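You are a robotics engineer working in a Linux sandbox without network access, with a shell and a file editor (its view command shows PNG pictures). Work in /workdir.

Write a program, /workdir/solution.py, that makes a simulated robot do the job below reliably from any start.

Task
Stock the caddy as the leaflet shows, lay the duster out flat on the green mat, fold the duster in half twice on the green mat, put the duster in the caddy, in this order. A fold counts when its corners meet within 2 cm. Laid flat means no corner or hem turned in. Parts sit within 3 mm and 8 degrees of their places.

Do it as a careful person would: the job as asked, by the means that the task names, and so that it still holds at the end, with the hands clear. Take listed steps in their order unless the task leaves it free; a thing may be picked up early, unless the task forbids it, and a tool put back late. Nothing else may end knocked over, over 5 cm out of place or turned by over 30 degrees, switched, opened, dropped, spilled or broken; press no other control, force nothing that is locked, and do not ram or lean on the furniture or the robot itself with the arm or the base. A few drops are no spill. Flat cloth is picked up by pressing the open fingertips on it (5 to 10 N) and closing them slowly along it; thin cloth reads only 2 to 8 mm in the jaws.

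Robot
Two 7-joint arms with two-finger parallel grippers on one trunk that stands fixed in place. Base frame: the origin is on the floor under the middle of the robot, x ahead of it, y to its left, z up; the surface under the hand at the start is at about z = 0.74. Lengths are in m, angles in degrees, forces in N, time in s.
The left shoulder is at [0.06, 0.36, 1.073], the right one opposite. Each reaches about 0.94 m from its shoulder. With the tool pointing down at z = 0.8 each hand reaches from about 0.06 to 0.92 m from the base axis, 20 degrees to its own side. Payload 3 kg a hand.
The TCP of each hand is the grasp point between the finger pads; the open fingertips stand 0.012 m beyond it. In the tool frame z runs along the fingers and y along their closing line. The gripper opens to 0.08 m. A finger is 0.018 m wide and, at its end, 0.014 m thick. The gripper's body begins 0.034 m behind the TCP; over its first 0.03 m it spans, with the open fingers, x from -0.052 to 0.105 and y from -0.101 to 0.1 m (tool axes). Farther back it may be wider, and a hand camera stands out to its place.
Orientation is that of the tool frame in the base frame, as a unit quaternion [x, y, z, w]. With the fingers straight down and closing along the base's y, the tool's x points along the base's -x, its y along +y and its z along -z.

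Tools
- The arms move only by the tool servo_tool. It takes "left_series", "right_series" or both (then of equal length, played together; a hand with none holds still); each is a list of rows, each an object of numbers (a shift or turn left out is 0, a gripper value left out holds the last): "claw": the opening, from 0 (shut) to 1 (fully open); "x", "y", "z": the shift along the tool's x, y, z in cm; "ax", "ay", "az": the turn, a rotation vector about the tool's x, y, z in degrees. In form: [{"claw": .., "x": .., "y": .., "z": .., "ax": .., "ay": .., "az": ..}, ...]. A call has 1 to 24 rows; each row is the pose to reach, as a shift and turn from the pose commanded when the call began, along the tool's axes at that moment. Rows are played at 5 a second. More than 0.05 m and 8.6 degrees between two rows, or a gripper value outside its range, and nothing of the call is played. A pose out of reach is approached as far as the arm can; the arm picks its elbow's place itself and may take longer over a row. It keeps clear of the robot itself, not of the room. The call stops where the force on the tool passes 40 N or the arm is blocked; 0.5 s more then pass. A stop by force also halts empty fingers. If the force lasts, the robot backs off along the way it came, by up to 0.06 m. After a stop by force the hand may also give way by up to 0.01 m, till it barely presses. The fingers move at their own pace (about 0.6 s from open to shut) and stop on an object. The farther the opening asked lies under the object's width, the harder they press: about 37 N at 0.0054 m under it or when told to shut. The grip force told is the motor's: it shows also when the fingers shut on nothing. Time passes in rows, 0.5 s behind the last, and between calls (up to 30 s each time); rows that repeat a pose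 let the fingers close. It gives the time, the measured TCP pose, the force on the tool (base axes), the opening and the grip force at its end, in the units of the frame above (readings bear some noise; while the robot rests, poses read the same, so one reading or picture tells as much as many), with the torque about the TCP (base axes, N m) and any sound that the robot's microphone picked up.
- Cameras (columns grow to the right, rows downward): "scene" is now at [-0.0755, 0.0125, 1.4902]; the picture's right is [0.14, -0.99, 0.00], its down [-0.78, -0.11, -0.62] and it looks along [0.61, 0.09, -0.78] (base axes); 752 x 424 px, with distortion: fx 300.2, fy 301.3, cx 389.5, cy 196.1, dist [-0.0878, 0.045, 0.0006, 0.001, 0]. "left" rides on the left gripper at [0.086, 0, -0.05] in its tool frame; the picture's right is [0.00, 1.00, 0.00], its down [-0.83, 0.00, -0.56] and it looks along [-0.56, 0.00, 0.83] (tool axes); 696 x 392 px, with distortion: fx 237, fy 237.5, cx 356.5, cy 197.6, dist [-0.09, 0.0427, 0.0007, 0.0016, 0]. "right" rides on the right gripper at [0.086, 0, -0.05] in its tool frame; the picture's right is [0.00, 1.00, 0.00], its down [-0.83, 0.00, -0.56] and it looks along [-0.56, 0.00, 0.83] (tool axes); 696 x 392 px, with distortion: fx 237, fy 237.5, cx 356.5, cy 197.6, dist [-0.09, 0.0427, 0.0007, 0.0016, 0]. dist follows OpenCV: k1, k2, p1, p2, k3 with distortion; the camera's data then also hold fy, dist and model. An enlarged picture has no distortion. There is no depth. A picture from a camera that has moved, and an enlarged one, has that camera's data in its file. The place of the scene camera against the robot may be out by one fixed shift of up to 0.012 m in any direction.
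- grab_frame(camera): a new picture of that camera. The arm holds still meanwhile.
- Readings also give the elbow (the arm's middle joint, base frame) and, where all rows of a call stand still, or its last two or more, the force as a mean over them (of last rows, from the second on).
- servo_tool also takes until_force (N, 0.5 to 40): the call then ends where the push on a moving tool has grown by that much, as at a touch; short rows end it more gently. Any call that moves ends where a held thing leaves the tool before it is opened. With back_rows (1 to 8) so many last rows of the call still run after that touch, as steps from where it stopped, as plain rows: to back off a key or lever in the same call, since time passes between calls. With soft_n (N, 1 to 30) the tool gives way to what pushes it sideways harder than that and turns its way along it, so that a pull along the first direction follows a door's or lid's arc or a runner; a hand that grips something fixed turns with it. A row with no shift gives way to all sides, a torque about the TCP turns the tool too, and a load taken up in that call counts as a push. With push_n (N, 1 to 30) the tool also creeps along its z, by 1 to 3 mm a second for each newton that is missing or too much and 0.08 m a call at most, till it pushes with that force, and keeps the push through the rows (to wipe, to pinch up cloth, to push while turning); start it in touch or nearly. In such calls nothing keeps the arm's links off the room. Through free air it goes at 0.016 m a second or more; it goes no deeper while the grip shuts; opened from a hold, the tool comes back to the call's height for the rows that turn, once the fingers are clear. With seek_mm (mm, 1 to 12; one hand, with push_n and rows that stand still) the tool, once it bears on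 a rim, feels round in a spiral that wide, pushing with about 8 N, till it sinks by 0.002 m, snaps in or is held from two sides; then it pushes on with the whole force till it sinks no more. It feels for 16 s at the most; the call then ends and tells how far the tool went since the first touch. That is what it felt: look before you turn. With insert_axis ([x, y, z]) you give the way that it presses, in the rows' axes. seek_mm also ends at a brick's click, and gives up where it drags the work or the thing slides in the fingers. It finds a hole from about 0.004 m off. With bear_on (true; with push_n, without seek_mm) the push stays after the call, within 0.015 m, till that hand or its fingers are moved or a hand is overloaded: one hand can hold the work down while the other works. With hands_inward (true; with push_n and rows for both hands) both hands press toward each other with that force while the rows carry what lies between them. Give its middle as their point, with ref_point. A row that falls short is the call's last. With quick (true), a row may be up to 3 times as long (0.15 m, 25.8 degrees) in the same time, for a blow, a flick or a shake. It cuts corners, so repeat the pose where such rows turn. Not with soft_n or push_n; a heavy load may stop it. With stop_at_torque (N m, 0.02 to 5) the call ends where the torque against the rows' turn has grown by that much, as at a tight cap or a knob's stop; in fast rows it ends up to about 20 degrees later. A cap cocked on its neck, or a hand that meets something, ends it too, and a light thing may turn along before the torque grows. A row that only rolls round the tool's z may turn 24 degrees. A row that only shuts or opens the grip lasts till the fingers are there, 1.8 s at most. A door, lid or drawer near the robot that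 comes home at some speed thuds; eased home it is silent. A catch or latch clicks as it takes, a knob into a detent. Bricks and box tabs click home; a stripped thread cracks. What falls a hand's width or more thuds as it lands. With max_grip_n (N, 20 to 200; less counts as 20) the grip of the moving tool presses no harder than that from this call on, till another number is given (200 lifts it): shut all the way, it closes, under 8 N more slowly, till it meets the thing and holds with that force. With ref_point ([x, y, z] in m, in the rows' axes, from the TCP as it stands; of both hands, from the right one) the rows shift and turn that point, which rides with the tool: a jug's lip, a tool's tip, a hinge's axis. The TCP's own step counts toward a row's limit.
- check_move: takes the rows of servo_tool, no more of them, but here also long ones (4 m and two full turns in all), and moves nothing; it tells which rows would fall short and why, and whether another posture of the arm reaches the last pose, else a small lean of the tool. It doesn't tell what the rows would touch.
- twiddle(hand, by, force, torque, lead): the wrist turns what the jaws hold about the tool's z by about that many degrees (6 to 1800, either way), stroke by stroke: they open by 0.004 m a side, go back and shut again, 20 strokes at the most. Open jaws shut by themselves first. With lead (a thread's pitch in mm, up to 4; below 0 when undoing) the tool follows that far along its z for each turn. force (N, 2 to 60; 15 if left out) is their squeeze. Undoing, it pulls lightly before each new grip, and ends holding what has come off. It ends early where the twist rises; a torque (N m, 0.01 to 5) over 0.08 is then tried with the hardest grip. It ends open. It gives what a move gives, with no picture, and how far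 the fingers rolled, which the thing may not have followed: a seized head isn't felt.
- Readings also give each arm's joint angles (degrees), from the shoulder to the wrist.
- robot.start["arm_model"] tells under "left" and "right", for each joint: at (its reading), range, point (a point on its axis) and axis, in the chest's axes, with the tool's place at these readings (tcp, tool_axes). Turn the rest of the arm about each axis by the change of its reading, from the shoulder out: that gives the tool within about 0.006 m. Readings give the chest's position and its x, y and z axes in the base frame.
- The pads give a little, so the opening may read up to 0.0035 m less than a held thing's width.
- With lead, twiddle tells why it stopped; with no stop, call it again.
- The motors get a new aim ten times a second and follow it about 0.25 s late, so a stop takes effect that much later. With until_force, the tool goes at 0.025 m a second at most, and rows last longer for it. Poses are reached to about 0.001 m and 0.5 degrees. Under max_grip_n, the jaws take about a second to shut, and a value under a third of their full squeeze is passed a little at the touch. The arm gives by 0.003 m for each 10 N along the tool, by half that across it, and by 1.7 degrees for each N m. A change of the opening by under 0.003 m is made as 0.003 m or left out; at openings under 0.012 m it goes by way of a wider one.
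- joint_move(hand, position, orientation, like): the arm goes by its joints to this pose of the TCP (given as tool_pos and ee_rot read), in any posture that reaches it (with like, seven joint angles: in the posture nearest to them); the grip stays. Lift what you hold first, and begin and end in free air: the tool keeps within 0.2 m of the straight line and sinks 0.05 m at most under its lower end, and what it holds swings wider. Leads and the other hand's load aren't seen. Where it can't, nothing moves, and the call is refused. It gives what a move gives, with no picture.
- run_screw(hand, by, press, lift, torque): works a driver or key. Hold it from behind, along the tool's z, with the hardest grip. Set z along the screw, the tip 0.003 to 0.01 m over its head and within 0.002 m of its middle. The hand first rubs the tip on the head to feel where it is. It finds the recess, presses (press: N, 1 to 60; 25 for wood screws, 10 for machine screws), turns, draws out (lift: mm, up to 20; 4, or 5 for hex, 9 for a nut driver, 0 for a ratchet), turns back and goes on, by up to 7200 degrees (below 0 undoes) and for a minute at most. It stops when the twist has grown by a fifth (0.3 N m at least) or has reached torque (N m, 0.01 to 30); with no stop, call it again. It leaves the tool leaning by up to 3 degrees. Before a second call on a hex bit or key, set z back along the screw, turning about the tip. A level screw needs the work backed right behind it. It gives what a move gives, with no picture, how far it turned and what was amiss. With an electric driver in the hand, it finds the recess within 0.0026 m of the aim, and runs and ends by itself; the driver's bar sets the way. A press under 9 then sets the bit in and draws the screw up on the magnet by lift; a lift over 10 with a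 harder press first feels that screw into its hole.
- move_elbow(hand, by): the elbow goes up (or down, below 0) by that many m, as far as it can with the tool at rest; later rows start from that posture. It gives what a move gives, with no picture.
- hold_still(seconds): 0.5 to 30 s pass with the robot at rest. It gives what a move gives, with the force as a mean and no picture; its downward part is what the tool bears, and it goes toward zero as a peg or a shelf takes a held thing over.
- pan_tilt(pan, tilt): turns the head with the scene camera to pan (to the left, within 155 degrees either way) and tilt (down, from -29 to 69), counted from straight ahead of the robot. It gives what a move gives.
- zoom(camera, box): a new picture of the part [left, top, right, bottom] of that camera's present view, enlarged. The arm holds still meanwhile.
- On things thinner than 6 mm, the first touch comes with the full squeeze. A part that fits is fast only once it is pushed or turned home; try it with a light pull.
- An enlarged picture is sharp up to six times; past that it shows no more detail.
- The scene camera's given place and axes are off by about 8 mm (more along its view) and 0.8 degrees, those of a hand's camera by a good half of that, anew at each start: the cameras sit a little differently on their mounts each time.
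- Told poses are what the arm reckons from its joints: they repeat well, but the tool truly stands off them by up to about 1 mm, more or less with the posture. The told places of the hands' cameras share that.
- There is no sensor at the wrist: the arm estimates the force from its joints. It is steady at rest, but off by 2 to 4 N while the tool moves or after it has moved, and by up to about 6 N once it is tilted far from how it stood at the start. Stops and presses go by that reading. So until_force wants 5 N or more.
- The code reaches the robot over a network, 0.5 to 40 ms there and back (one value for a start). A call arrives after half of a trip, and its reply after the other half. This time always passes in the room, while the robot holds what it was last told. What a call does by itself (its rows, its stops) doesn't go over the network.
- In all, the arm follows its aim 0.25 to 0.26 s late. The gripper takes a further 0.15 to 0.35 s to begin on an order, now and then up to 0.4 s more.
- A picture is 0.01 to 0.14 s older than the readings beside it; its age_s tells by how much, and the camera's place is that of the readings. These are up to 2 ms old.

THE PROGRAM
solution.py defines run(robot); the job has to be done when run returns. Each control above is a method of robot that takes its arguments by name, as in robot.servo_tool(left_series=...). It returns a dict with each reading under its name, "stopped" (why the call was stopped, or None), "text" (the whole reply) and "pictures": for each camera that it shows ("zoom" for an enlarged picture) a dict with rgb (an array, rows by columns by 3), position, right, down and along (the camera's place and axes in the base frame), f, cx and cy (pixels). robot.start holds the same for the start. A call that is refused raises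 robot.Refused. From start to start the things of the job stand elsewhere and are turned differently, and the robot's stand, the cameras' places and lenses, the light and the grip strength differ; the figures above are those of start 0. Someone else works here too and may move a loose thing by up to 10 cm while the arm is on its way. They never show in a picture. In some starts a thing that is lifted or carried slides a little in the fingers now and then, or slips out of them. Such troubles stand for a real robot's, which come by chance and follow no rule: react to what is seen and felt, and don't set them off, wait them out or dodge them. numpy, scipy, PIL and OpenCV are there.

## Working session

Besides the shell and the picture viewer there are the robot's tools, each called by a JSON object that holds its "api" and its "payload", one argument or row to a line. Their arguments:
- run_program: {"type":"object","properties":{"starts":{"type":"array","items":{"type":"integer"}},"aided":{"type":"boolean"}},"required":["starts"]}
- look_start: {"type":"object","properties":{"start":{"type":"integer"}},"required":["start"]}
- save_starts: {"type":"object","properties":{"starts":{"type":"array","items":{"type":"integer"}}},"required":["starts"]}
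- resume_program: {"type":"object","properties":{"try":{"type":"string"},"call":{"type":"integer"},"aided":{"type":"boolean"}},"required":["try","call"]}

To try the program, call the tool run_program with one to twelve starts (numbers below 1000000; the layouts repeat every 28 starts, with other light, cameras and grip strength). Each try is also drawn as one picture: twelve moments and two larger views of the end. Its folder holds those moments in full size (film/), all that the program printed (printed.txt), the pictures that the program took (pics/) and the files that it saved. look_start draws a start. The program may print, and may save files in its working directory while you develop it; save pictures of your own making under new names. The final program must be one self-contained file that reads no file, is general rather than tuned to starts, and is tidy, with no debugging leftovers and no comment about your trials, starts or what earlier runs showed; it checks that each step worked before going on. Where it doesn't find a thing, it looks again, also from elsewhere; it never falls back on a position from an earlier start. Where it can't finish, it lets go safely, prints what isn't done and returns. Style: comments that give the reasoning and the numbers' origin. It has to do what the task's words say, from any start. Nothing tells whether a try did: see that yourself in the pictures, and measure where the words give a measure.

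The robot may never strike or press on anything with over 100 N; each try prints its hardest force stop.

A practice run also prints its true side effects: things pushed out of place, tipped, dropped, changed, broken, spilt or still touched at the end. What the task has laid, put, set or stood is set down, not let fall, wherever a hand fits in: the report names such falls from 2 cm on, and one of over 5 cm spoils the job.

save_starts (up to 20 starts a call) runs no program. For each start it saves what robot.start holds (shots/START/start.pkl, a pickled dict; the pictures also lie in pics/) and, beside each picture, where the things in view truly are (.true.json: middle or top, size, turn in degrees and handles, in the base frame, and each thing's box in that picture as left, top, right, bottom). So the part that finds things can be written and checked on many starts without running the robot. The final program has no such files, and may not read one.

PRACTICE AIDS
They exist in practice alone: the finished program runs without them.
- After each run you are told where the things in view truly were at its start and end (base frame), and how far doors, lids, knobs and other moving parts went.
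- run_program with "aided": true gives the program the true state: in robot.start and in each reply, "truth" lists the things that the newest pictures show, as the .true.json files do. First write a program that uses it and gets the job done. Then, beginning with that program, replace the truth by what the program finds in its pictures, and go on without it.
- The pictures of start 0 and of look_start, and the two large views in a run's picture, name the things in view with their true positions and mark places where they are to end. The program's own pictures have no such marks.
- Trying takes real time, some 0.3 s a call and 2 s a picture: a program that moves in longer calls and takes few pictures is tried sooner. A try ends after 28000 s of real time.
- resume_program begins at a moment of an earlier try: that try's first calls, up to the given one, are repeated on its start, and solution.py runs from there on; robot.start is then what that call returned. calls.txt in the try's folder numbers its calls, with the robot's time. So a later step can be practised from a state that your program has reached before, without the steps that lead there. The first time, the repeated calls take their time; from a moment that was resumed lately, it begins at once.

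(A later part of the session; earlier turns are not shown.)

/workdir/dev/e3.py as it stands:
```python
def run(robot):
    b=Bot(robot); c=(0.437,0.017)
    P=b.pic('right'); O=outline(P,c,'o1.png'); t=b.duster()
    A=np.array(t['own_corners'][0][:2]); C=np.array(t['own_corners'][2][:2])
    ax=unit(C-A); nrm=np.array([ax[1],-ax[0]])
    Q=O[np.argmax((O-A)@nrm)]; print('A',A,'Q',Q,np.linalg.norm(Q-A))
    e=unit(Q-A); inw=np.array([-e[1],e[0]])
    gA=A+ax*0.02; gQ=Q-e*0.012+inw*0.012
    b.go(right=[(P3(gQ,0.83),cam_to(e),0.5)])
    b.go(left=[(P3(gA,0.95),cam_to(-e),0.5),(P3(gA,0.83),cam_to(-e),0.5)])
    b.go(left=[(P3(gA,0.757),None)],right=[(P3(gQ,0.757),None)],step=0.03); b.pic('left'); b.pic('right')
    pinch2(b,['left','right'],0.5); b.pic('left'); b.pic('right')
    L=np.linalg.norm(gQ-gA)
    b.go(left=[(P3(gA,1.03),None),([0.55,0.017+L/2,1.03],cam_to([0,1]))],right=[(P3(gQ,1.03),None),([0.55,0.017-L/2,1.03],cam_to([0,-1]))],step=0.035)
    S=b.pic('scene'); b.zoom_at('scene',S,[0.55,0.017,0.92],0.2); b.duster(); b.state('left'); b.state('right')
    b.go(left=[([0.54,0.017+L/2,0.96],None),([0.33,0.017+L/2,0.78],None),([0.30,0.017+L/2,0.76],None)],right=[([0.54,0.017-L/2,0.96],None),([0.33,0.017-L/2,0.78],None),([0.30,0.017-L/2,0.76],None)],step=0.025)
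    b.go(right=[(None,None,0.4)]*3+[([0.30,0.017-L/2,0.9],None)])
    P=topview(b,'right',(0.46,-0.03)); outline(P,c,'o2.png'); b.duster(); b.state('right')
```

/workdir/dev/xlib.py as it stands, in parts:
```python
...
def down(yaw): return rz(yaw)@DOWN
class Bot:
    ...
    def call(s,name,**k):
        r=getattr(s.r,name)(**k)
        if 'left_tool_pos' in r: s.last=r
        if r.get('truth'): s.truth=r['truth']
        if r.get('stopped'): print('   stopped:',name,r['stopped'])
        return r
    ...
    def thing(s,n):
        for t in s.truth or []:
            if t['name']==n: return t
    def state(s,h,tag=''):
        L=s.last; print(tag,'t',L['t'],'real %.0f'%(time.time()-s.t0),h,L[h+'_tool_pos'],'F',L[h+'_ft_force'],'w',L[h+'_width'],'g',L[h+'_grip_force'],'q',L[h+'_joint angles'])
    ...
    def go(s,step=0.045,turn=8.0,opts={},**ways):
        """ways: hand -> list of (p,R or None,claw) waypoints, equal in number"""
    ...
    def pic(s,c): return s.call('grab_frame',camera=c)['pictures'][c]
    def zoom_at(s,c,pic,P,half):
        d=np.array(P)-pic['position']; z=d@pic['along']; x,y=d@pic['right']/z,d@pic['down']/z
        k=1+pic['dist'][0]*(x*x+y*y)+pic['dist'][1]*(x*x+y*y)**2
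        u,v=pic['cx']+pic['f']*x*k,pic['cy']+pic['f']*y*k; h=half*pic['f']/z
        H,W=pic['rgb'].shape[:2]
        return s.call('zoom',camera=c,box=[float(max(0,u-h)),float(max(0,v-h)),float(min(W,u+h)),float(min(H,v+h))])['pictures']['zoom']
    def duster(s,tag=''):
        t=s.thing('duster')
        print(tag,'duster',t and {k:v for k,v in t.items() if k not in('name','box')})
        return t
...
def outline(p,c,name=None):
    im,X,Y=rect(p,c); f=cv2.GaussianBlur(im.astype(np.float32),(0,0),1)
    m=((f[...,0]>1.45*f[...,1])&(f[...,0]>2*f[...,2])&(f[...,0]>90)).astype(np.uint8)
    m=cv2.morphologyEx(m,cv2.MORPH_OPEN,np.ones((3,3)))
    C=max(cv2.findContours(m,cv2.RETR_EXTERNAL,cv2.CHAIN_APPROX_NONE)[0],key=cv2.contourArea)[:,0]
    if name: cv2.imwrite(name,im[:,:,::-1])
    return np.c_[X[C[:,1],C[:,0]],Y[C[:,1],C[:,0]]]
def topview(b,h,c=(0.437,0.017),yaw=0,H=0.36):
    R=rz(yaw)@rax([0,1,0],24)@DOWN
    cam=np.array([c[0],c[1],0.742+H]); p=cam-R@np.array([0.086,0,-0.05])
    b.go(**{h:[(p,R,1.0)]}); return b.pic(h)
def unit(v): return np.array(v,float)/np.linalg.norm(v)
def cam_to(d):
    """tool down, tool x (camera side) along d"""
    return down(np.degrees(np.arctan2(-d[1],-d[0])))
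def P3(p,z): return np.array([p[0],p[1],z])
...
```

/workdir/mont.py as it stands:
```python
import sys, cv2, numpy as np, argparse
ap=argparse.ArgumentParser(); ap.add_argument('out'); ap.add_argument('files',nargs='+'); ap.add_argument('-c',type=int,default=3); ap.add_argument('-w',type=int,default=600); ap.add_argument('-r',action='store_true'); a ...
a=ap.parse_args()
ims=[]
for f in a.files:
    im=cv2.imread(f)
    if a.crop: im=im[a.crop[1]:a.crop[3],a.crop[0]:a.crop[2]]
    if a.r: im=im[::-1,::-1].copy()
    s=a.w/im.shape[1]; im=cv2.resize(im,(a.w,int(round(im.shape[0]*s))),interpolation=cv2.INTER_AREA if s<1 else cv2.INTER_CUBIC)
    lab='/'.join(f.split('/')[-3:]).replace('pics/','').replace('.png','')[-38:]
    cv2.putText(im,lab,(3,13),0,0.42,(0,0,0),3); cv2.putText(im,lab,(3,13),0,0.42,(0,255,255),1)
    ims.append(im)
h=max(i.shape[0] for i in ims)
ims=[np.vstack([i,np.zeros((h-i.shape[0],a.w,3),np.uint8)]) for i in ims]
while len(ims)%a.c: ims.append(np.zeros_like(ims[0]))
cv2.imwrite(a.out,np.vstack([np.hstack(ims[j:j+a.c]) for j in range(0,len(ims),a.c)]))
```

{"api": "resume_program", "payload": {
  "try": "runs/008_start0",
  "call": 28,
  "aided": true
}}

```text
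start 0: the program ran to its end; ended at 61 s after 17 calls; force stops 0; side effects: none; picture: runs/009_start0/film.png
truly, at the start (base frame, m): graphite tube middle [0.495, 0.454, 0.767], turned -4.0 degrees; brass slide middle [0.368, 0.49, 0.77], turned 4.0 degrees; fret oil bottle middle [0.646, 0.491, 0.777], turned -171.0 degrees; string wax stick middle [0.29, 0.421, 0.774], turned -73.0 degrees; guitar polish bottle middle [0.616, 0.416, 0.785], turned 46.0 degrees; soundhole humidifier middle [0.541, 0.492, 0.777], turned 73.0 degrees; duster middle [0.69, -0.06, 0.756], its own corners [[0.599, -0.012, 0.75], [0.599, -0.071, 0.744], [0.789, -0.057, 0.741], [0.726, 0.032, 0.745]], 31% lying open; green mat top [0.437, 0.017, 0.742], turned 90.0 degrees; caddy top [0.422, 0.323, 0.746], turned 90.0 degrees; burnt valve middle [0.585, -0.322, 0.829], turned -90.0 degrees; thumb nut middle [0.585, -0.36, 0.886], turned -90.0 degrees; retainer bar middle [0.585, -0.36, 0.874], turned -90.0 degrees; pickup cover middle [0.417, 0.668, 0.751], turned -90.0 degrees; amplifier chassis middle [0.62, -0.36, 0.815], turned -90.0 degrees; burnt valve middle [0.585, -0.398, 0.829], turned -90.0 degrees; black coil middle [0.389, 0.968, 0.746], turned -90.0 degrees
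truly, at the end (base frame, m): graphite tube middle [0.495, 0.454, 0.767], turned -4.0 degrees; brass slide middle [0.368, 0.49, 0.77], turned 4.0 degrees; fret oil bottle middle [0.646, 0.491, 0.777], turned -171.0 degrees; string wax stick middle [0.29, 0.421, 0.774], turned -73.0 degrees; guitar polish bottle middle [0.616, 0.416, 0.785], turned 46.0 degrees; soundhole humidifier middle [0.541, 0.492, 0.777], turned 73.0 degrees; duster middle [0.441, 0.024, 0.749], its own corners [[0.307, 0.148, 0.743], [0.45, -0.005, 0.743], [0.591, -0.059, 0.743], [0.45, 0.033, 0.746]], 46% lying open; green mat top [0.437, 0.017, 0.742], turned 90.0 degrees; caddy top [0.422, 0.323, 0.746], turned 90.0 degrees; caddy middle [0.447, 0.323, 0.755], turned -90.0 degrees; burnt valve middle [0.585, -0.322, 0.829], turned -90.0 degrees; thumb nut middle [0.585, -0.36, 0.886], turned -90.0 degrees; retainer bar middle [0.585, -0.36, 0.874], turned -90.0 degrees; burnt valve middle [0.585, -0.398, 0.829], turned -90.0 degrees; amplifier chassis middle [0.62, -0.36, 0.815], turned -90.0 degrees
 duster {'centre': [0.441, 0.024, 0.749], 'corners': [[0.309, 0.136, 0.743], [0.591, -0.059, 0.743], [0.588, -0.034, 0.745], [0.307, 0.148, 0.743]], 'top_z': 0.767, 'own_corners': [[0.307, 0.148, 0.743], [0.45, -0.005, 0.743], [0.591, -0.059, 0.743], [0.45, 0.033, 0.746]], 'lies_open': 0.46}
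A [0.307 0.148] Q [ 0.4335 -0.0865] 0.26644417801858605
pinch t 46.3 real 14 left [0.2198, 0.4828, 1.0088] F [-0.4, -0.9, 0.9] w 0.04 g 0.1 q [15.2, -98.3, -48.4, 173.8, -49.1, 102.9, -13.3]
pinch t 46.3 real 14 right [0.4384, -0.0697, 0.82] F [-2.6, -0.5, -0.8] w 0.0396 g 0.0 q [24.9, 16.9, 11.2, 141.5, -8.2, 21.9, -75.3]
 duster {'centre': [0.441, 0.024, 0.749], 'corners': [[0.309, 0.136, 0.743], [0.591, -0.059, 0.743], [0.588, -0.034, 0.745], [0.307, 0.148, 0.743]], 'top_z': 0.767, 'own_corners': [[0.307, 0.148, 0.743], [0.45, -0.005, 0.743], [0.591, -0.059, 0.743], [0.45, 0.033, 0.746]], 'lies_open': 0.46}
 t 47.0 real 19 left [0.22, 0.4829, 1.0087] F [-0.3, -1.1, 0.8] w 0.04 g 0.1 q [15.2, -98.3, -48.5, 173.8, -49.1, 102.9, -13.3]
 t 47.0 real 19 right [0.4383, -0.0699, 0.839] F [-1.0, -0.3, -1.6] w 0.0396 g 0.0 q [24.1, 13.8, 12.4, 142.0, -6.6, 24.5, -76.4]
 duster {'centre': [0.441, 0.024, 0.749], 'corners': [[0.309, 0.136, 0.743], [0.591, -0.059, 0.743], [0.588, -0.034, 0.745], [0.307, 0.148, 0.743]], 'top_z': 0.767, 'own_corners': [[0.307, 0.148, 0.743], [0.45, -0.005, 0.743], [0.591, -0.059, 0.743], [0.45, 0.033, 0.746]], 'lies_open': 0.46}
 t 60.8 real 40 right [0.5194, -0.0302, 1.021] F [-1.3, 0.8, -0.3] w 0.0799 g 0.0 q [18.2, 18.6, 15.0, 99.9, 8.2, 82.7, 30.9]
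```

```bash
cd /workdir; cat >> dev/xlib.py <<'EOF'
class Kin:
    def __init__(s,start,h):
        m=start['arm_model'][h]; c=np.array(start['chest position'])
        s.at=np.radians(m['at']); s.lim=np.radians(m['range']); s.pt=np.array(m['point'])+c
        s.ax=np.array(m['axis']); s.ax/=np.linalg.norm(s.ax,axis=1)[:,None]
        s.tcp=np.array(m['tcp'])+c; s.R0=Rot.from_matrix(np.array(m['tool_axes']).T).as_matrix()
        s.K=np.array([np.cross(np.eye(3),a) for a in s.ax])
    def fk(s,q):
        q=np.atleast_2d(q); n=len(q); R=np.tile(np.eye(3),(n,1,1)); t=np.zeros((n,3)); P=np.zeros((n,7,3)); A=np.zeros((n,7,3))
        for i in range(7):
            P[:,i]=R@s.pt[i]+t; A[:,i]=R@s.ax[i]; d=(q[:,i]-s.at[i])[:,None,None]
            R=R@(np.eye(3)+np.sin(d)*s.K[i]+(1-np.cos(d))*(s.K[i]@s.K[i])); t=P[:,i]-R@s.pt[i]
        return R@s.tcp+t,R@s.R0,P,A
    def ik(s,p,R,q,it=60):
        q=np.array(q,float); mid=s.lim.mean(1); half=(s.lim[:,1]-s.lim[:,0])/2
        for k in range(it):
            pp,RR,P,A=s.fk(q)
            e=np.c_[p-pp,0.3*Rot.from_matrix(R@RR.transpose(0,2,1)).as_rotvec()]
            J=np.concatenate([np.cross(A,pp[:,None]-P),0.3*A],2).transpose(0,2,1)
            Ji=J.transpose(0,2,1)@np.linalg.inv(J@J.transpose(0,2,1)+4e-4*np.eye(6))
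            u=(q-mid)/half; g=-(0.5*u**7+0.15*u*np.array([0,0,1,0,1,0,0]))*(k<it-10)
            dq=(Ji@(e-(J@g[...,None])[...,0])[...,None])[...,0]+g
            dq/=np.maximum(1,np.abs(dq).max(1)/0.35)[:,None]
            q=np.clip(q+dq,s.lim[:,0]+0.03,s.lim[:,1]-0.03)
        return q,np.linalg.norm(e,axis=1)
    def best(s,p,R):
        seeds=np.radians([[a,10,b,120,c,50,d] for a in(-50,0,50) for b,c in((0,0),(50,30),(-50,-30)) for d in(-150,-45,60)])
        q,e=s.ik(np.array(p),R,seeds); u=(q-s.lim.mean(1))/((s.lim[:,1]-s.lim[:,0])/2)
        cost=(u**8).sum(1)/16+0.075*(u[:,2]**2+u[:,4]**2)+100*e
        i=np.argmin(cost); return np.degrees(q[i]),e[i]
def jump(b,h,p,R):
    if not hasattr(b,'kin'):
        st=b.r.start if 'arm_model' in b.r.start else pickle.load(open('/workdir/shots/0/start.pkl','rb'))
        b.kin={k:Kin(st,k) for k in('left','right')}
    q,e=b.kin[h].best(p,R)
    b.call('joint_move',hand=h,position=[float(x) for x in p],orientation=[float(x) for x in Rot.from_matrix(R).as_quat()],like=[float(x) for x in q])
    print('jump',h,q.round(),'%.4f'%e,b.last[h+'_joint angles'])
EOF
cat > /tmp/t.py <<'EOF'
exec(open('/workdir/dev/xlib.py').read())
st=pickle.load(open('/workdir/shots/0/start.pkl','rb'))
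K=Kin(st,'left'); print(K.fk(np.radians([-45.9, -25.2, 54.8, 154.4, 29.4, 44.7, -15.7]))[:2], [0.4502, 0.3199, 0.9503])
print(K.fk(np.radians([15.2, -98.3, -48.4, 173.8, -49.1, 102.9, -13.3]))[:2], [0.2198, 0.4828, 1.0088])
for p in [(0.32,0.135,0.757),(0.275,0.37,0.8),(0.275,0.37,0.95),(0.55,0.32,0.8),(0.55,0.14,1.0)]:
  for yaw in (0,90,180,-90):
    t=time.time(); q,e=K.best(p,down(yaw)); print(p,yaw,q.round(),round(e,4),K.fk(np.radians(q))[2][0,3], round(time.time()-t,3))
EOF
python3 /tmp/t.py
```

```text
(array([[0.4499, 0.32  , 0.9504]]), array([[[-1.    ,  0.0007,  0.0005],
        [ 0.0007,  1.    ,  0.0029],
        [-0.0005,  0.0029, -1.    ]]])) [0.4502, 0.3199, 0.9503]
(array([[0.2202, 0.4829, 1.009 ]]), array([[[-0.915 ,  0.4033, -0.0092],
        [ 0.4034,  0.915 , -0.0009],
        [ 0.0081, -0.0045, -1.    ]]])) [0.2198, 0.4828, 1.0088]
(0.32, 0.135, 0.757) 0 [ 51.  18.  -2. 161.  33.   1.  16.] 0.0 [0.1751 0.2236 1.3468] 0.025
(0.32, 0.135, 0.757) 90 [ 75.  21. -20. 156.  64.   8.  83.] 0.0 [0.1358 0.1867 1.3395] 0.023
(0.32, 0.135, 0.757) 180 [  32.   18.    1.  161.  -30.    1. -116.] 0.0 [0.2098 0.2638 1.3471] 0.021
(0.32, 0.135, 0.757) -90 [ 30.  19.   2. 160. -36.   1. -22.] 0.0 [0.2137 0.2683 1.3464] 0.022
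(0.275, 0.37, 0.8) 0 [-62. -33.  96. 172.  92.  33. -58.] 0.0661 [0.0496 0.1644 1.3345] 0.024
(0.275, 0.37, 0.8) 90 [  59.  -22.  -94.  172.  -89.   21. -207.] 0.087 [0.0688 0.507  1.3647] 0.024
(0.275, 0.37, 0.8) 180 [-64. -21.  94. 172.  88.  21. 117.] 0.0731 [0.0824 0.2163 1.3657] 0.023
(0.275, 0.37, 0.8) -90 [ -59.  -46.   98.  172.   97.   45. -147.] 0.0698 [0.0102 0.1171 1.2858] 0.022
(0.275, 0.37, 0.95) 0 [-24. -73.  36. 172.  36.  70. -26.] 0.124 [-0.1787  0.2008  1.2292] 0.022
(0.275, 0.37, 0.95) 90 [-29. -75.  42. 172.  42.  73.  59.] 0.1138 [-0.1682  0.1729  1.213 ] 0.022
(0.275, 0.37, 0.95) 180 [-53. -97.  66. 172.  67. 103. 117.] 0.0988 [-0.0705  0.0607  1.0667] 0.022
(0.275, 0.37, 0.95) -90 [ 19. -73. -36. 172. -37.  70. -69.] 0.1236 [-0.1922  0.4976  1.2285] 0.022
(0.55, 0.32, 0.8) 0 [  5.  21.  -1. 138.   1.  21.   4.] 0.0 [0.2509 0.3428 1.3377] 0.022
(0.55, 0.32, 0.8) 90 [ 33.  24. -24. 137.  26.  23.  76.] 0.0 [0.2441 0.2825 1.3317] 0.022
(0.55, 0.32, 0.8) 180 [ -17.   23.   19.  138.  -20.   22. -161.] 0.0 [0.2538 0.3914 1.3343] 0.022
(0.55, 0.32, 0.8) -90 [  6.  21.  -1. 138.   1.  21. -86.] 0.0 [0.2509 0.342  1.3377] 0.022
(0.55, 0.14, 1.0) 0 [ 23.   3.   1. 126.  -0.  51.  24.] 0.0 [0.1503 0.3199 1.3845] 0.022
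(0.55, 0.14, 1.0) 90 [ 45.   3. -21. 126.   1.  51. 113.] 0.0 [0.1477 0.3142 1.3845] 0.022
(0.55, 0.14, 1.0) 180 [  20.    3.    4.  126.   -0.   51. -156.] 0.0 [0.1505 0.3206 1.3846] 0.022
(0.55, 0.14, 1.0) -90 [ 26.   3.  -2. 126.   0.  51. -66.] 0.0 [0.1499 0.319  1.3845] 0.022
```

```bash
cd /workdir; python3 - <<'EOF'
s=open('dev/xlib.py').read()
s=s.replace("""            Ji=J.transpose(0,2,1)@np.linalg.inv(J@J.transpose(0,2,1)+4e-4*np.eye(6))
            u=(q-mid)/half; g=-(0.5*u**7+0.15*u*np.array([0,0,1,0,1,0,0]))*(k<it-10)
            dq=(Ji@(e-(J@g[...,None])[...,0])[...,None])[...,0]+g
""","""            u=(q-mid)/half; g=-(0.5*u**7+0.15*u*np.array([0,0,1,0,1,0,0]))*(k<it-15)
            free=np.ones_like(q)
            for _ in range(2):
                Jf=J*free[:,None]; g=g*free
                dq=(Jf.transpose(0,2,1)@np.linalg.solve(Jf@Jf.transpose(0,2,1)+2e-4*np.eye(6),e[...,None]-Jf@g[...,None]))[...,0]+g
                free=free*~((np.abs(q-mid)>half-0.031)&(dq*u>0))
""")
open('dev/xlib.py','w').write(s)
EOF
python3 /tmp/t.py | sed -n 11,18p; python3 - <<'EOF'
import json, numpy as np, itertools
N=['guitar polish bottle','fret oil bottle','string wax stick','soundhole humidifier','brass slide','graphite tube']
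pts=[]
for i in range(28):
    T={}
    for c in ['scene','right','left']:
        for t in json.load(open(f'/workdir/shots/{i}/pics/000_{c}.true.json'))['things']: T.setdefault(t['name'],t)
    P=np.array([T[n]['centre'][:2] for n in N]); d=np.linalg.norm(P-[0.06,0.36],axis=1)
    m=T['green mat']; a=np.radians(m['yaw']-90); R=np.array([[np.cos(a),-np.sin(a)],[np.sin(a),np.cos(a)]])
    Q=(P-m['top'][:2])@R; pts.append(Q)
    gap=min((np.linalg.norm(P[a]-P[b])-T[N[a]]['size'][0]/2-T[N[b]]['size'][0]/2,a,b) for a,b in itertools.combinations(range(6),2))
    print(i,'min dL %.3f (%s) max %.3f'%(d.min(),N[d.argmin()],d.max()),'min gap %.3f %d %d'%gap)
pts=np.array(pts); print(pts.reshape(-1,2).min(0),pts.reshape(-1,2).max(0))
import cv2
im=np.full((700,800,3),255,np.uint8); f=lambda p:(int(600-p[1]*1000),int(450-p[0]*1000))
cv2.rectangle(im,f((0.16,0.17)),f((-0.16,-0.17)),(0,160,0),1); cv2.rectangle(im,f((0.138,0.411)),f((-0.118,0.201)),(0,60,120),1)
for Q in pts:
    for k,q in enumerate(Q): cv2.circle(im,f(q),[16,13,9,12,12,7][k],[(128,128,128),(0,200,220),(0,0,255),(255,0,0),(0,120,160),(0,0,0)][k],1)
cv2.imwrite('/workdir/view/m.png',im)
EOF
```

```text
(0.275, 0.37, 0.8) 0 [ -49.   15.   65.  167.  115.  -15. -101.] 0.0 [0.1928 0.3999 1.369 ] 0.029
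(0.275, 0.37, 0.8) 90 [-49.  15.  64. 167. 115. -15. -11.] 0.0 [0.1928 0.3998 1.369 ] 0.027
(0.275, 0.37, 0.8) 180 [  44.   15.  -65.  167. -115.  -15.  -84.] 0.0 [0.1959 0.3326 1.369 ] 0.026
(0.275, 0.37, 0.8) -90 [  44.   15.  -65.  167. -115.  -15.    6.] 0.0 [0.196  0.3325 1.3689] 0.024
(0.275, 0.37, 0.95) 0 [ 56. -97. -66. 172. -65. 102.  49.] 0.0251 [-0.0573  0.6647  1.067 ] 0.024
(0.275, 0.37, 0.95) 90 [-61. -97.  66. 172.  65. 102.  36.] 0.0253 [-0.0283  0.0456  1.067 ] 0.027
(0.275, 0.37, 0.95) 180 [  56.  -97.  -66.  172.  -65.  102. -131.] 0.0252 [-0.0573  0.6647  1.067 ] 0.028
(0.275, 0.37, 0.95) -90 [ 56. -97. -66. 172. -65. 102. -41.] 0.0252 [-0.0572  0.6647  1.067 ] 0.026
0 min dL 0.238 (string wax stick) max 0.600 min gap 0.042 3 5
1 min dL 0.230 (brass slide) max 0.558 min gap 0.032 1 3
2 min dL 0.294 (graphite tube) max 0.621 min gap 0.041 4 5
3 min dL 0.342 (brass slide) max 0.630 min gap 0.043 0 1
4 min dL 0.655 (brass slide) max 0.985 min gap 0.022 4 5
5 min dL 0.215 (string wax stick) max 0.589 min gap 0.035 3 5
6 min dL 0.314 (brass slide) max 0.612 min gap 0.030 1 3
7 min dL 0.300 (brass slide) max 0.568 min gap 0.023 0 5
8 min dL 0.295 (guitar polish bottle) max 0.546 min gap 0.026 4 5
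9 min dL 0.227 (brass slide) max 0.567 min gap 0.039 0 2
10 min dL 0.283 (guitar polish bottle) max 0.609 min gap 0.040 3 5
11 min dL 0.264 (fret oil bottle) max 0.580 min gap 0.050 2 5
12 min dL 0.239 (brass slide) max 0.564 min gap 0.058 2 4
13 min dL 0.261 (brass slide) max 0.572 min gap 0.041 0 3
14 min dL 0.477 (brass slide) max 0.691 min gap 0.027 2 5
15 min dL 0.340 (graphite tube) max 0.670 min gap 0.022 0 4
16 min dL 0.222 (fret oil bottle) max 0.613 min gap 0.031 2 3
17 min dL 0.336 (fret oil bottle) max 0.578 min gap 0.029 2 3
18 min dL 0.355 (fret oil bottle) max 0.594 min gap 0.047 0 3
19 min dL 0.236 (string wax stick) max 0.514 min gap 0.022 4 5
20 min dL 0.326 (string wax stick) max 0.625 min gap 0.034 3 5
21 min dL 0.237 (string wax stick) max 0.582 min gap 0.034 0 4
22 min dL 0.227 (brass slide) max 0.583 min gap 0.038 0 1
23 min dL 0.330 (graphite tube) max 0.651 min gap 0.037 0 3
24 min dL 0.311 (brass slide) max 0.604 min gap 0.029 1 3
25 min dL 0.296 (brass slide) max 0.576 min gap 0.036 4 5
26 min dL 0.250 (brass slide) max 0.556 min gap 0.025 3 5
27 min dL 0.239 (graphite tube) max 0.588 min gap 0.050 0 1
[-0.16334167  0.261     ] [0.226 0.51 ]
```

View /workdir/view/m.png

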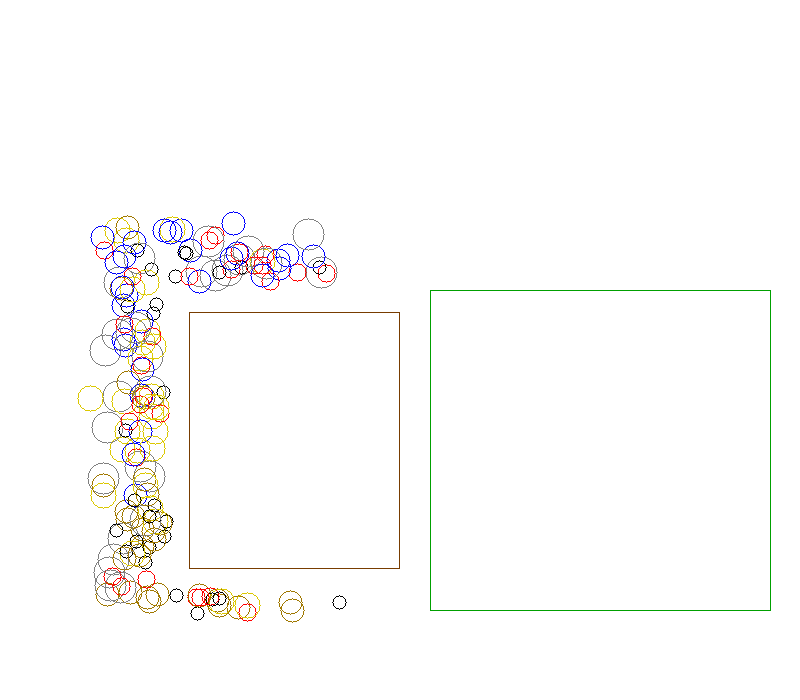

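```bash
cd /workdir; sed -i 's/    b.go(right=\[(P3(gQ,0.83),cam_to(e),0.5)\])/    jump(b,"right",P3(gQ,0.88),cam_to(e))/; s/    b.go(left=\[(P3(gA,0.95),cam_to(-e),0.5),(P3(gA,0.83),cam_to(-e),0.5)\])/    jump(b,"left",[0.42,0.3,1.05],cam_to(-e)); b.go(left=[(P3(gA,0.88),cam_to(-e),0.5)],right=[(None,None,0.5)])/' dev/e3.py; cat dev/xlib.py dev/e3.py > solution.py
```

```text
(no output)
```

{"api": "resume_program", "payload": {
  "try": "runs/008_start0",
  "call": 28,
  "aided": true
}}

```text
start 0: the program ran to its end; ended at 65 s after 17 calls; force stops 0; side effects: buffing cloth is still touched; picture: runs/010_start0/film.png
truly, at the start (base frame, m): graphite tube middle [0.495, 0.454, 0.767], turned -4.0 degrees; brass slide middle [0.368, 0.49, 0.77], turned 4.0 degrees; fret oil bottle middle [0.646, 0.491, 0.777], turned -171.0 degrees; string wax stick middle [0.29, 0.421, 0.774], turned -73.0 degrees; guitar polish bottle middle [0.616, 0.416, 0.785], turned 46.0 degrees; soundhole humidifier middle [0.541, 0.492, 0.777], turned 73.0 degrees; duster middle [0.69, -0.06, 0.756], its own corners [[0.599, -0.012, 0.75], [0.599, -0.071, 0.744], [0.789, -0.057, 0.741], [0.726, 0.032, 0.745]], 31% lying open; green mat top [0.437, 0.017, 0.742], turned 90.0 degrees; caddy top [0.422, 0.323, 0.746], turned 90.0 degrees; burnt valve middle [0.585, -0.322, 0.829], turned -90.0 degrees; thumb nut middle [0.585, -0.36, 0.886], turned -90.0 degrees; retainer bar middle [0.585, -0.36, 0.874], turned -90.0 degrees; pickup cover middle [0.417, 0.668, 0.751], turned -90.0 degrees; amplifier chassis middle [0.62, -0.36, 0.815], turned -90.0 degrees; burnt valve middle [0.585, -0.398, 0.829], turned -90.0 degrees; black coil middle [0.389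, 0.968, 0.746], turned -90.0 degrees
truly, at the end (base frame, m): graphite tube middle [0.495, 0.454, 0.767], turned -4.0 degrees; brass slide middle [0.368, 0.49, 0.77], turned 4.0 degrees; fret oil bottle middle [0.646, 0.491, 0.777], turned -171.0 degrees; string wax stick middle [0.29, 0.421, 0.774], turned -73.0 degrees; guitar polish bottle middle [0.616, 0.416, 0.785], turned 46.0 degrees; soundhole humidifier middle [0.541, 0.492, 0.777], turned 73.0 degrees; duster middle [0.368, -0.005, 0.746], its own corners [[0.302, 0.152, 0.756], [0.347, -0.072, 0.743], [0.415, -0.159, 0.742], [0.513, 0.077, 0.747]], 75% lying open; green mat top [0.437, 0.017, 0.742], turned 90.0 degrees; caddy top [0.422, 0.323, 0.746], turned 90.0 degrees; caddy middle [0.447, 0.323, 0.755], turned -90.0 degrees; burnt valve middle [0.585, -0.322, 0.829], turned -90.0 degrees; thumb nut middle [0.585, -0.36, 0.886], turned -90.0 degrees; retainer bar middle [0.585, -0.36, 0.874], turned -90.0 degrees; burnt valve middle [0.585, -0.398, 0.829], turned -90.0 degrees; amplifier chassis middle [0.62, -0.36, 0.815], turned -90.0 degrees
 duster {'centre': [0.441, 0.024, 0.749], 'corners': [[0.309, 0.136, 0.743], [0.591, -0.059, 0.743], [0.588, -0.034, 0.745], [0.307, 0.148, 0.743]], 'top_z': 0.767, 'own_corners': [[0.307, 0.148, 0.743], [0.45, -0.005, 0.743], [0.591, -0.059, 0.743], [0.45, 0.033, 0.746]], 'lies_open': 0.46}
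A [0.307 0.148] Q [ 0.4335 -0.0865] 0.26644417801858605
jump right [ 39.   7.  -1. 142.   0.  31. -81.] 0.0000 [35.7, 7.5, 1.7, 141.9, -0.7, 30.9, -80.6]
jump left [ 10. -31.  -0. 153.  -0.  59. -52.] 0.0000 [10.2, -31.4, -0.7, 152.6, -0.3, 58.7, -52.1]
pinch t 52.5 real 38 left [0.3232, 0.1354, 0.7548] F [-6.8, 5.4, 28.6] w 0.0021 g 37.0 q [33.9, 18.9, -0.1, 160.9, -26.6, -0.2, -1.1]
pinch t 52.5 real 38 right [0.4385, -0.0695, 0.7556] F [-0.4, -1.8, 4.7] w 0.0021 g 37.0 q [36.8, 27.2, 0.6, 139.3, -0.9, 13.0, -80.1]
 duster {'centre': [0.559, -0.004, 0.948], 'corners': [[0.522, -0.15, 0.873], [0.532, -0.148, 0.897], [0.552, 0.153, 1.026], [0.552, 0.153, 1.026]], 'top_z': 1.037, 'own_corners': [[0.552, 0.153, 1.026], [0.563, -0.067, 0.976], [0.522, -0.15, 0.873], [0.598, 0.074, 0.818]], 'lies_open': 0.17}
 t 56.1 real 57 left [0.5517, 0.1346, 1.0281] F [-0.7, -0.3, 0.9] w 0.0021 g 36.7 q [12.4, 1.9, 12.4, 122.7, -0.7, 56.1, -65.0]
 t 56.1 real 57 right [0.5508, -0.1011, 1.0277] F [-1.8, -0.3, -1.3] w 0.002 g 36.9 q [28.4, 4.0, -0.7, 120.2, 0.2, 56.0, -62.7]
 duster {'centre': [0.368, -0.005, 0.746], 'corners': [[0.287, -0.11, 0.757], [0.419, -0.161, 0.754], [0.513, 0.077, 0.747], [0.302, 0.152, 0.756]], 'top_z': 0.767, 'own_corners': [[0.302, 0.152, 0.756], [0.347, -0.072, 0.743], [0.415, -0.159, 0.742], [0.513, 0.077, 0.747]], 'lies_open': 0.75}
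 t 65.4 real 93 right [0.5187, -0.0286, 1.0217] F [-2.1, 1.8, -0.5] w 0.0799 g 0.1 q [32.6, 18.0, -1.0, 99.7, 12.3, 83.3, 27.9]
```

```bash
cd /workdir; d=$(ls -d runs/* | tail -1); ls $d $d/pics; python3 mont.py view/m.png $(ls $d/pics/*.png | tail -8 ) -c 3 -w 620
```

```text
runs/010_start0:
calls.txt
film
film.png
o1.png
o2.png
pics
printed.txt
solution.py

runs/010_start0/pics:
037_right.json
037_right.png
044_left.json
044_left.png
045_right.json
045_right.png
047_left.json
047_left.png
048_right.json
048_right.png
051_scene.json
051_scene.png
052_zoom.json
052_zoom.png
057_right.json
057_right.png
```

View /workdir/view/m.png

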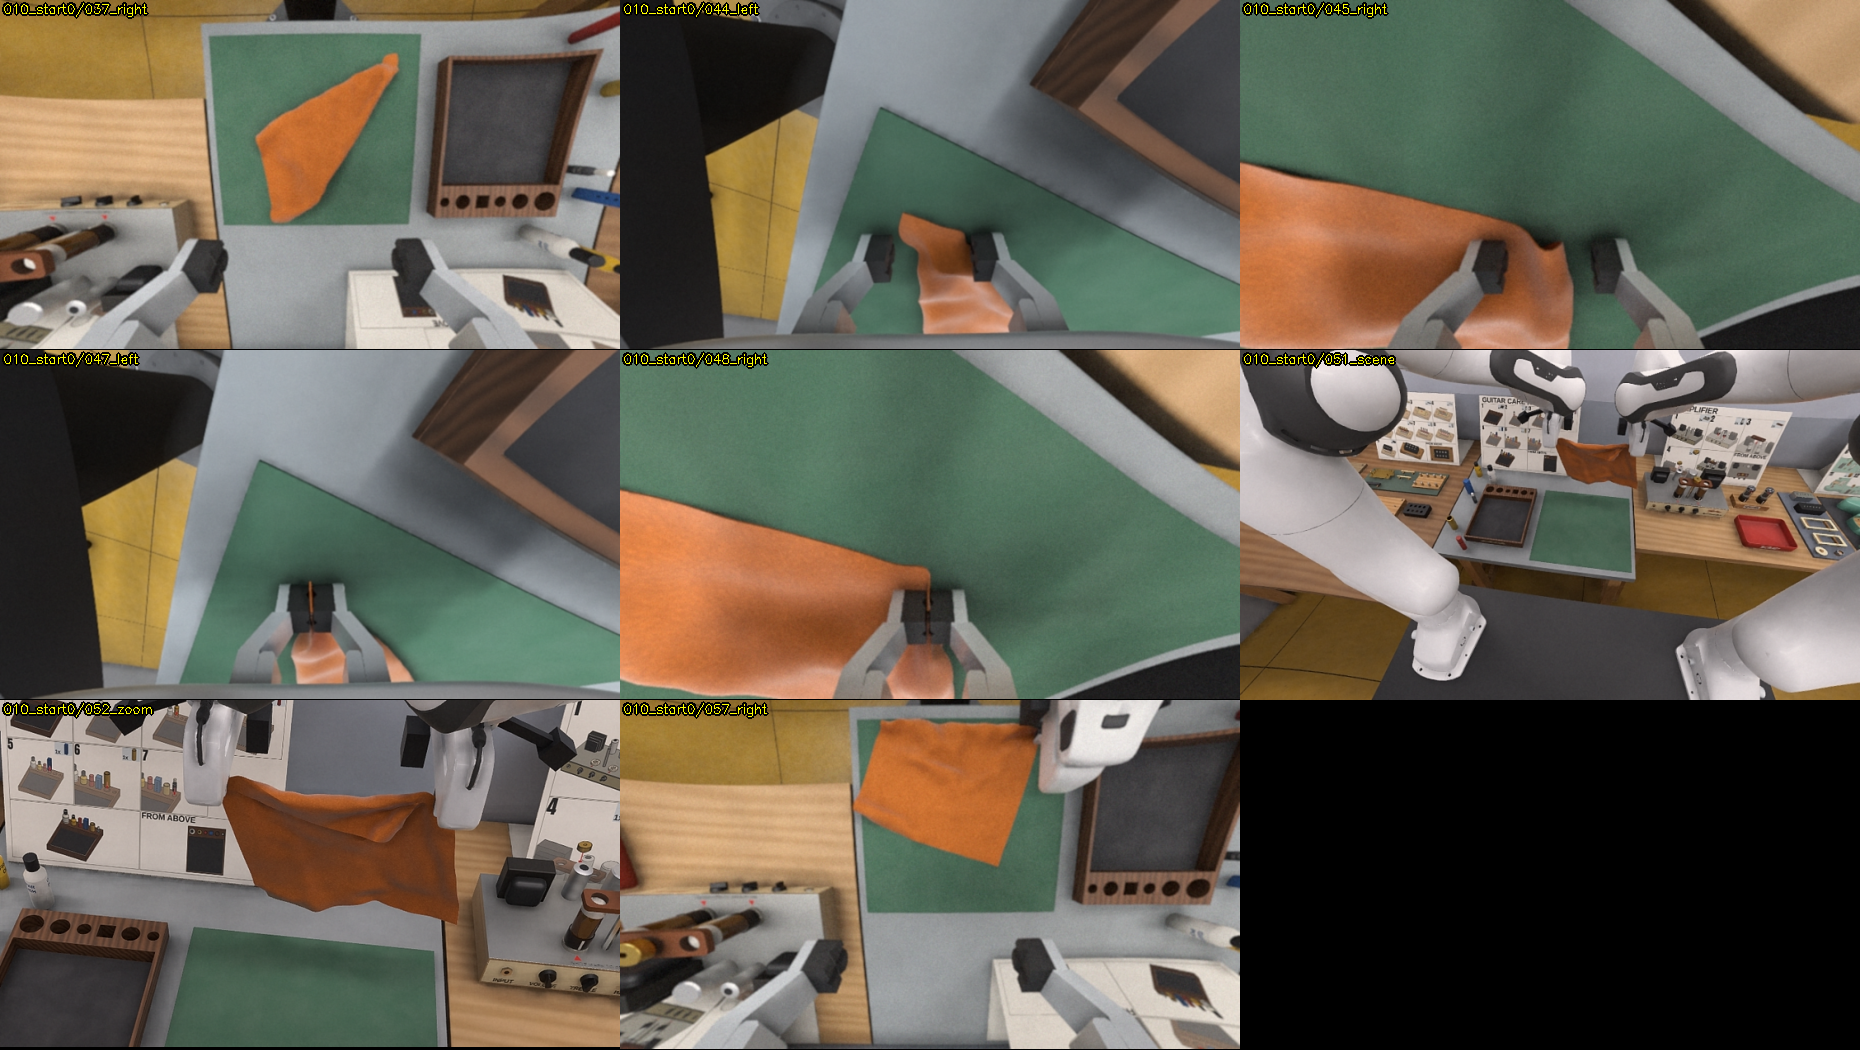

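```bash
cd /workdir; cat >> dev/xlib.py <<'EOF'
def pinch1(b,h,w0,force=6,n=6):
    b.call('servo_tool',**{h+'_series':[dict(claw=w0)]*3+[dict(claw=w0*(1-i/n)) for i in range(1,n+1)]+[dict(claw=0)]*2},push_n=force)
    b.state(h,'pinch')
def corners(b): return np.array(b.thing('duster')['own_corners'])
EOF
cat > dev/e4.py <<'EOF'
def run(robot):
    b=Bot(robot); c=(0.437,0.017)
    b.go(left=[(None,None,0.5)]*3+[([0.32,0.135,0.85],None)])
    b.pic('right'); K=corners(b)[:,:2]; print(K)
    D,C=K[3],K[2]; e=unit(D-C); inw=np.array([-e[1],e[0]])
    gD=D-e*0.014+inw*0.010; gC=C+e*0.014+inw*0.010
    b.go(left=[(P3(gD,0.85),cam_to(e),0.5)],right=[(P3(gC,0.85),cam_to(-e),0.5)])
    b.go(left=[(P3(gD,0.757),None)],right=[(P3(gC,0.757),None)],step=0.03); b.pic('left'); b.pic('right')
    pinch1(b,'left',0.5); pinch1(b,'right',0.5); b.pic('left'); b.pic('right'); b.duster()
    L=np.linalg.norm(gD-gC); yl,yr=c[1]+L/2,c[1]-L/2
    b.go(left=[(P3(gD+inw*0.05,1.03),None),([0.56,yl,1.03],cam_to([0,1]))],right=[(P3(gC+inw*0.05,1.03),None),([0.56,yr,1.03],cam_to([0,-1]))],step=0.035)
    S=b.pic('scene'); b.zoom_at('scene',S,[0.55,0.017,0.92],0.2); b.duster(); b.state('left'); b.state('right')
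    w=[(0.57,1.02),(0.53,0.98),(0.35,0.785),(0.325,0.758)]
    b.go(left=[([x,yl,z],None) for x,z in w],right=[([x,yr,z],None) for x,z in w],step=0.025); b.pic('left'); b.pic('right'); b.duster()
    b.go(left=[(None,None,0.3)]*4,right=[(None,None,0.3)]*4);b.pic('left'); b.pic('right'); b.duster()
    b.go(left=[([0.325,yl,0.85],None),([0.42,0.35,1.0],None)],right=[([0.325,yr,0.85],None),([0.4,yr,0.95],None)])
    P=topview(b,'right'); outline(P,c,'o2.png'); b.duster(); b.state('right')
EOF
cat dev/xlib.py dev/e4.py > solution.py; tail -2 runs/010_start0/calls.txt
```

```text
44 65.4 s servo_tool
45 65.4 s grab_frame
```

{"api": "resume_program", "payload": {
  "try": "runs/010_start0",
  "call": 45,
  "aided": true
}}

```text
start 0: the program ran to its end; ended at 92 s after 22 calls; force stops 1, the hardest at 40 N; side effects: none; picture: runs/011_start0/film.png
truly, at the start (base frame, m): graphite tube middle [0.495, 0.454, 0.767], turned -4.0 degrees; brass slide middle [0.368, 0.49, 0.77], turned 4.0 degrees; fret oil bottle middle [0.646, 0.491, 0.777], turned -171.0 degrees; string wax stick middle [0.29, 0.421, 0.774], turned -73.0 degrees; guitar polish bottle middle [0.616, 0.416, 0.785], turned 46.0 degrees; soundhole humidifier middle [0.541, 0.492, 0.777], turned 73.0 degrees; duster middle [0.69, -0.06, 0.756], its own corners [[0.599, -0.012, 0.75], [0.599, -0.071, 0.744], [0.789, -0.057, 0.741], [0.726, 0.032, 0.745]], 31% lying open; green mat top [0.437, 0.017, 0.742], turned 90.0 degrees; caddy top [0.422, 0.323, 0.746], turned 90.0 degrees; burnt valve middle [0.585, -0.322, 0.829], turned -90.0 degrees; thumb nut middle [0.585, -0.36, 0.886], turned -90.0 degrees; retainer bar middle [0.585, -0.36, 0.874], turned -90.0 degrees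; pickup cover middle [0.417, 0.668, 0.751], turned -90.0 degrees; amplifier chassis middle [0.62, -0.36, 0.815], turned -90.0 degrees; burnt valve middle [0.585, -0.398, 0.829], turned -90.0 degrees; black coil middle [0.389, 0.968, 0.746], turned -90.0 degrees
truly, at the end (base frame, m): graphite tube middle [0.495, 0.454, 0.767], turned -4.0 degrees; brass slide middle [0.368, 0.49, 0.77], turned 4.0 degrees; fret oil bottle middle [0.646, 0.491, 0.777], turned -171.0 degrees; string wax stick middle [0.29, 0.421, 0.774], turned -73.0 degrees; guitar polish bottle middle [0.616, 0.416, 0.785], turned 46.0 degrees; soundhole humidifier middle [0.541, 0.492, 0.777], turned 73.0 degrees; duster middle [0.466, 0.101, 0.752], its own corners [[0.509, 0.191, 0.798], [0.464, 0.039, 0.743], [0.544, 0.115, 0.743], [0.309, 0.131, 0.755]], 43% lying open; green mat top [0.437, 0.017, 0.742], turned 90.0 degrees; caddy top [0.422, 0.323, 0.746], turned 90.0 degrees; caddy middle [0.447, 0.323, 0.755], turned -90.0 degrees; burnt valve middle [0.585, -0.322, 0.829], turned -90.0 degrees; pole piece middle [0.547, 0.644, 0.76], turned -90.0 degrees; pickup cover middle [0.417, 0.668, 0.751], turned -90.0 degrees; leaflet middle [0.787, 0.287, 0.873], turned -90.0 degrees; thumb nut middle [0.585, -0.36, 0.886], turned -90.0 degrees; retainer bar middle [0.585, -0.36, 0.874], turned -90.0 degrees
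[[ 0.289  0.153]
 [ 0.347 -0.072]
 [ 0.415 -0.159]
 [ 0.513  0.077]]
pinch t 75.4 real 24 left [0.4991, 0.0675, 0.7548] F [-1.0, -1.0, 4.1] w 0.0017 g 37.5 q [19.2, 32.7, 12.1, 128.6, -18.8, 20.3, -65.5]
   stopped: servo_tool stopped in row 4 (right hand): the force on the tool passed its limit at 40 N (the readings are from after the stop); the commanded pose is now the measured one
pinch t 76.9 real 29 right [0.4103, -0.1412, 0.7556] F [-2.7, -1.6, 0.9] w 0.03 g 0.1 q [30.9, 22.3, 1.1, 150.4, 1.6, 7.7, -37.0]
 duster {'centre': [0.374, -0.004, 0.746], 'corners': [[0.287, -0.103, 0.75], [0.419, -0.16, 0.754], [0.505, 0.079, 0.742], [0.3, 0.157, 0.751]], 'top_z': 0.762, 'own_corners': [[0.3, 0.157, 0.751], [0.347, -0.072, 0.743], [0.413, -0.157, 0.743], [0.501, 0.071, 0.756]], 'lies_open': 0.76}
 duster {'centre': [0.555, 0.109, 0.856], 'corners': [[0.47, 0.039, 0.743], [0.557, 0.034, 0.754], [0.63, 0.18, 0.802], [0.515, 0.153, 0.759]], 'top_z': 1.03, 'own_corners': [[0.63, 0.18, 0.802], [0.47, 0.039, 0.743], [0.587, 0.144, 0.813], [0.56, 0.136, 1.03]], 'lies_open': 0.22}
 t 80.5 real 44 left [0.5597, 0.1317, 1.0293] F [-1.8, 0.5, 0.6] w 0.0015 g 36.6 q [5.9, 2.9, 18.9, 121.6, -1.1, 55.5, -64.8]
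 t 80.5 real 44 right [0.5595, -0.0977, 1.0302] F [-0.8, -0.9, -1.0] w 0.0332 g 0.0 q [30.4, 5.0, -2.7, 118.6, 0.0, 56.1, -62.1]
 duster {'centre': [0.466, 0.101, 0.753], 'corners': [[0.325, 0.143, 0.746], [0.448, 0.036, 0.756], [0.549, 0.019, 0.758], [0.512, 0.2, 0.791]], 'top_z': 0.799, 'own_corners': [[0.509, 0.19, 0.799], [0.464, 0.039, 0.743], [0.544, 0.115, 0.743], [0.325, 0.134, 0.759]], 'lies_open': 0.43}
 duster {'centre': [0.466, 0.101, 0.752], 'corners': [[0.315, 0.133, 0.76], [0.448, 0.036, 0.756], [0.55, 0.019, 0.757], [0.511, 0.201, 0.791]], 'top_z': 0.798, 'own_corners': [[0.508, 0.191, 0.798], [0.464, 0.039, 0.743], [0.544, 0.115, 0.743], [0.315, 0.133, 0.76]], 'lies_open': 0.43}
 duster {'centre': [0.466, 0.101, 0.752], 'corners': [[0.309, 0.131, 0.755], [0.448, 0.036, 0.756], [0.55, 0.019, 0.757], [0.511, 0.201, 0.791]], 'top_z': 0.798, 'own_corners': [[0.509, 0.191, 0.798], [0.464, 0.039, 0.743], [0.544, 0.115, 0.743], [0.309, 0.131, 0.755]], 'lies_open': 0.43}
 t 91.6 real 72 right [0.495, 0.0178, 1.0217] F [-2.6, -1.1, -1.0] w 0.0799 g 0.2 q [37.6, 18.8, -1.4, 98.6, 14.2, 82.4, 31.9]
```

```bash
cd /workdir; d=$(ls -d runs/* | tail -1); tail -1 $d/calls.txt; python3 mont.py view/m.png $(ls $d/pics/*.png | tail -11 | grep -v scene) -c 3 -w 620
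```

```text
67 91.6 s grab_frame
```

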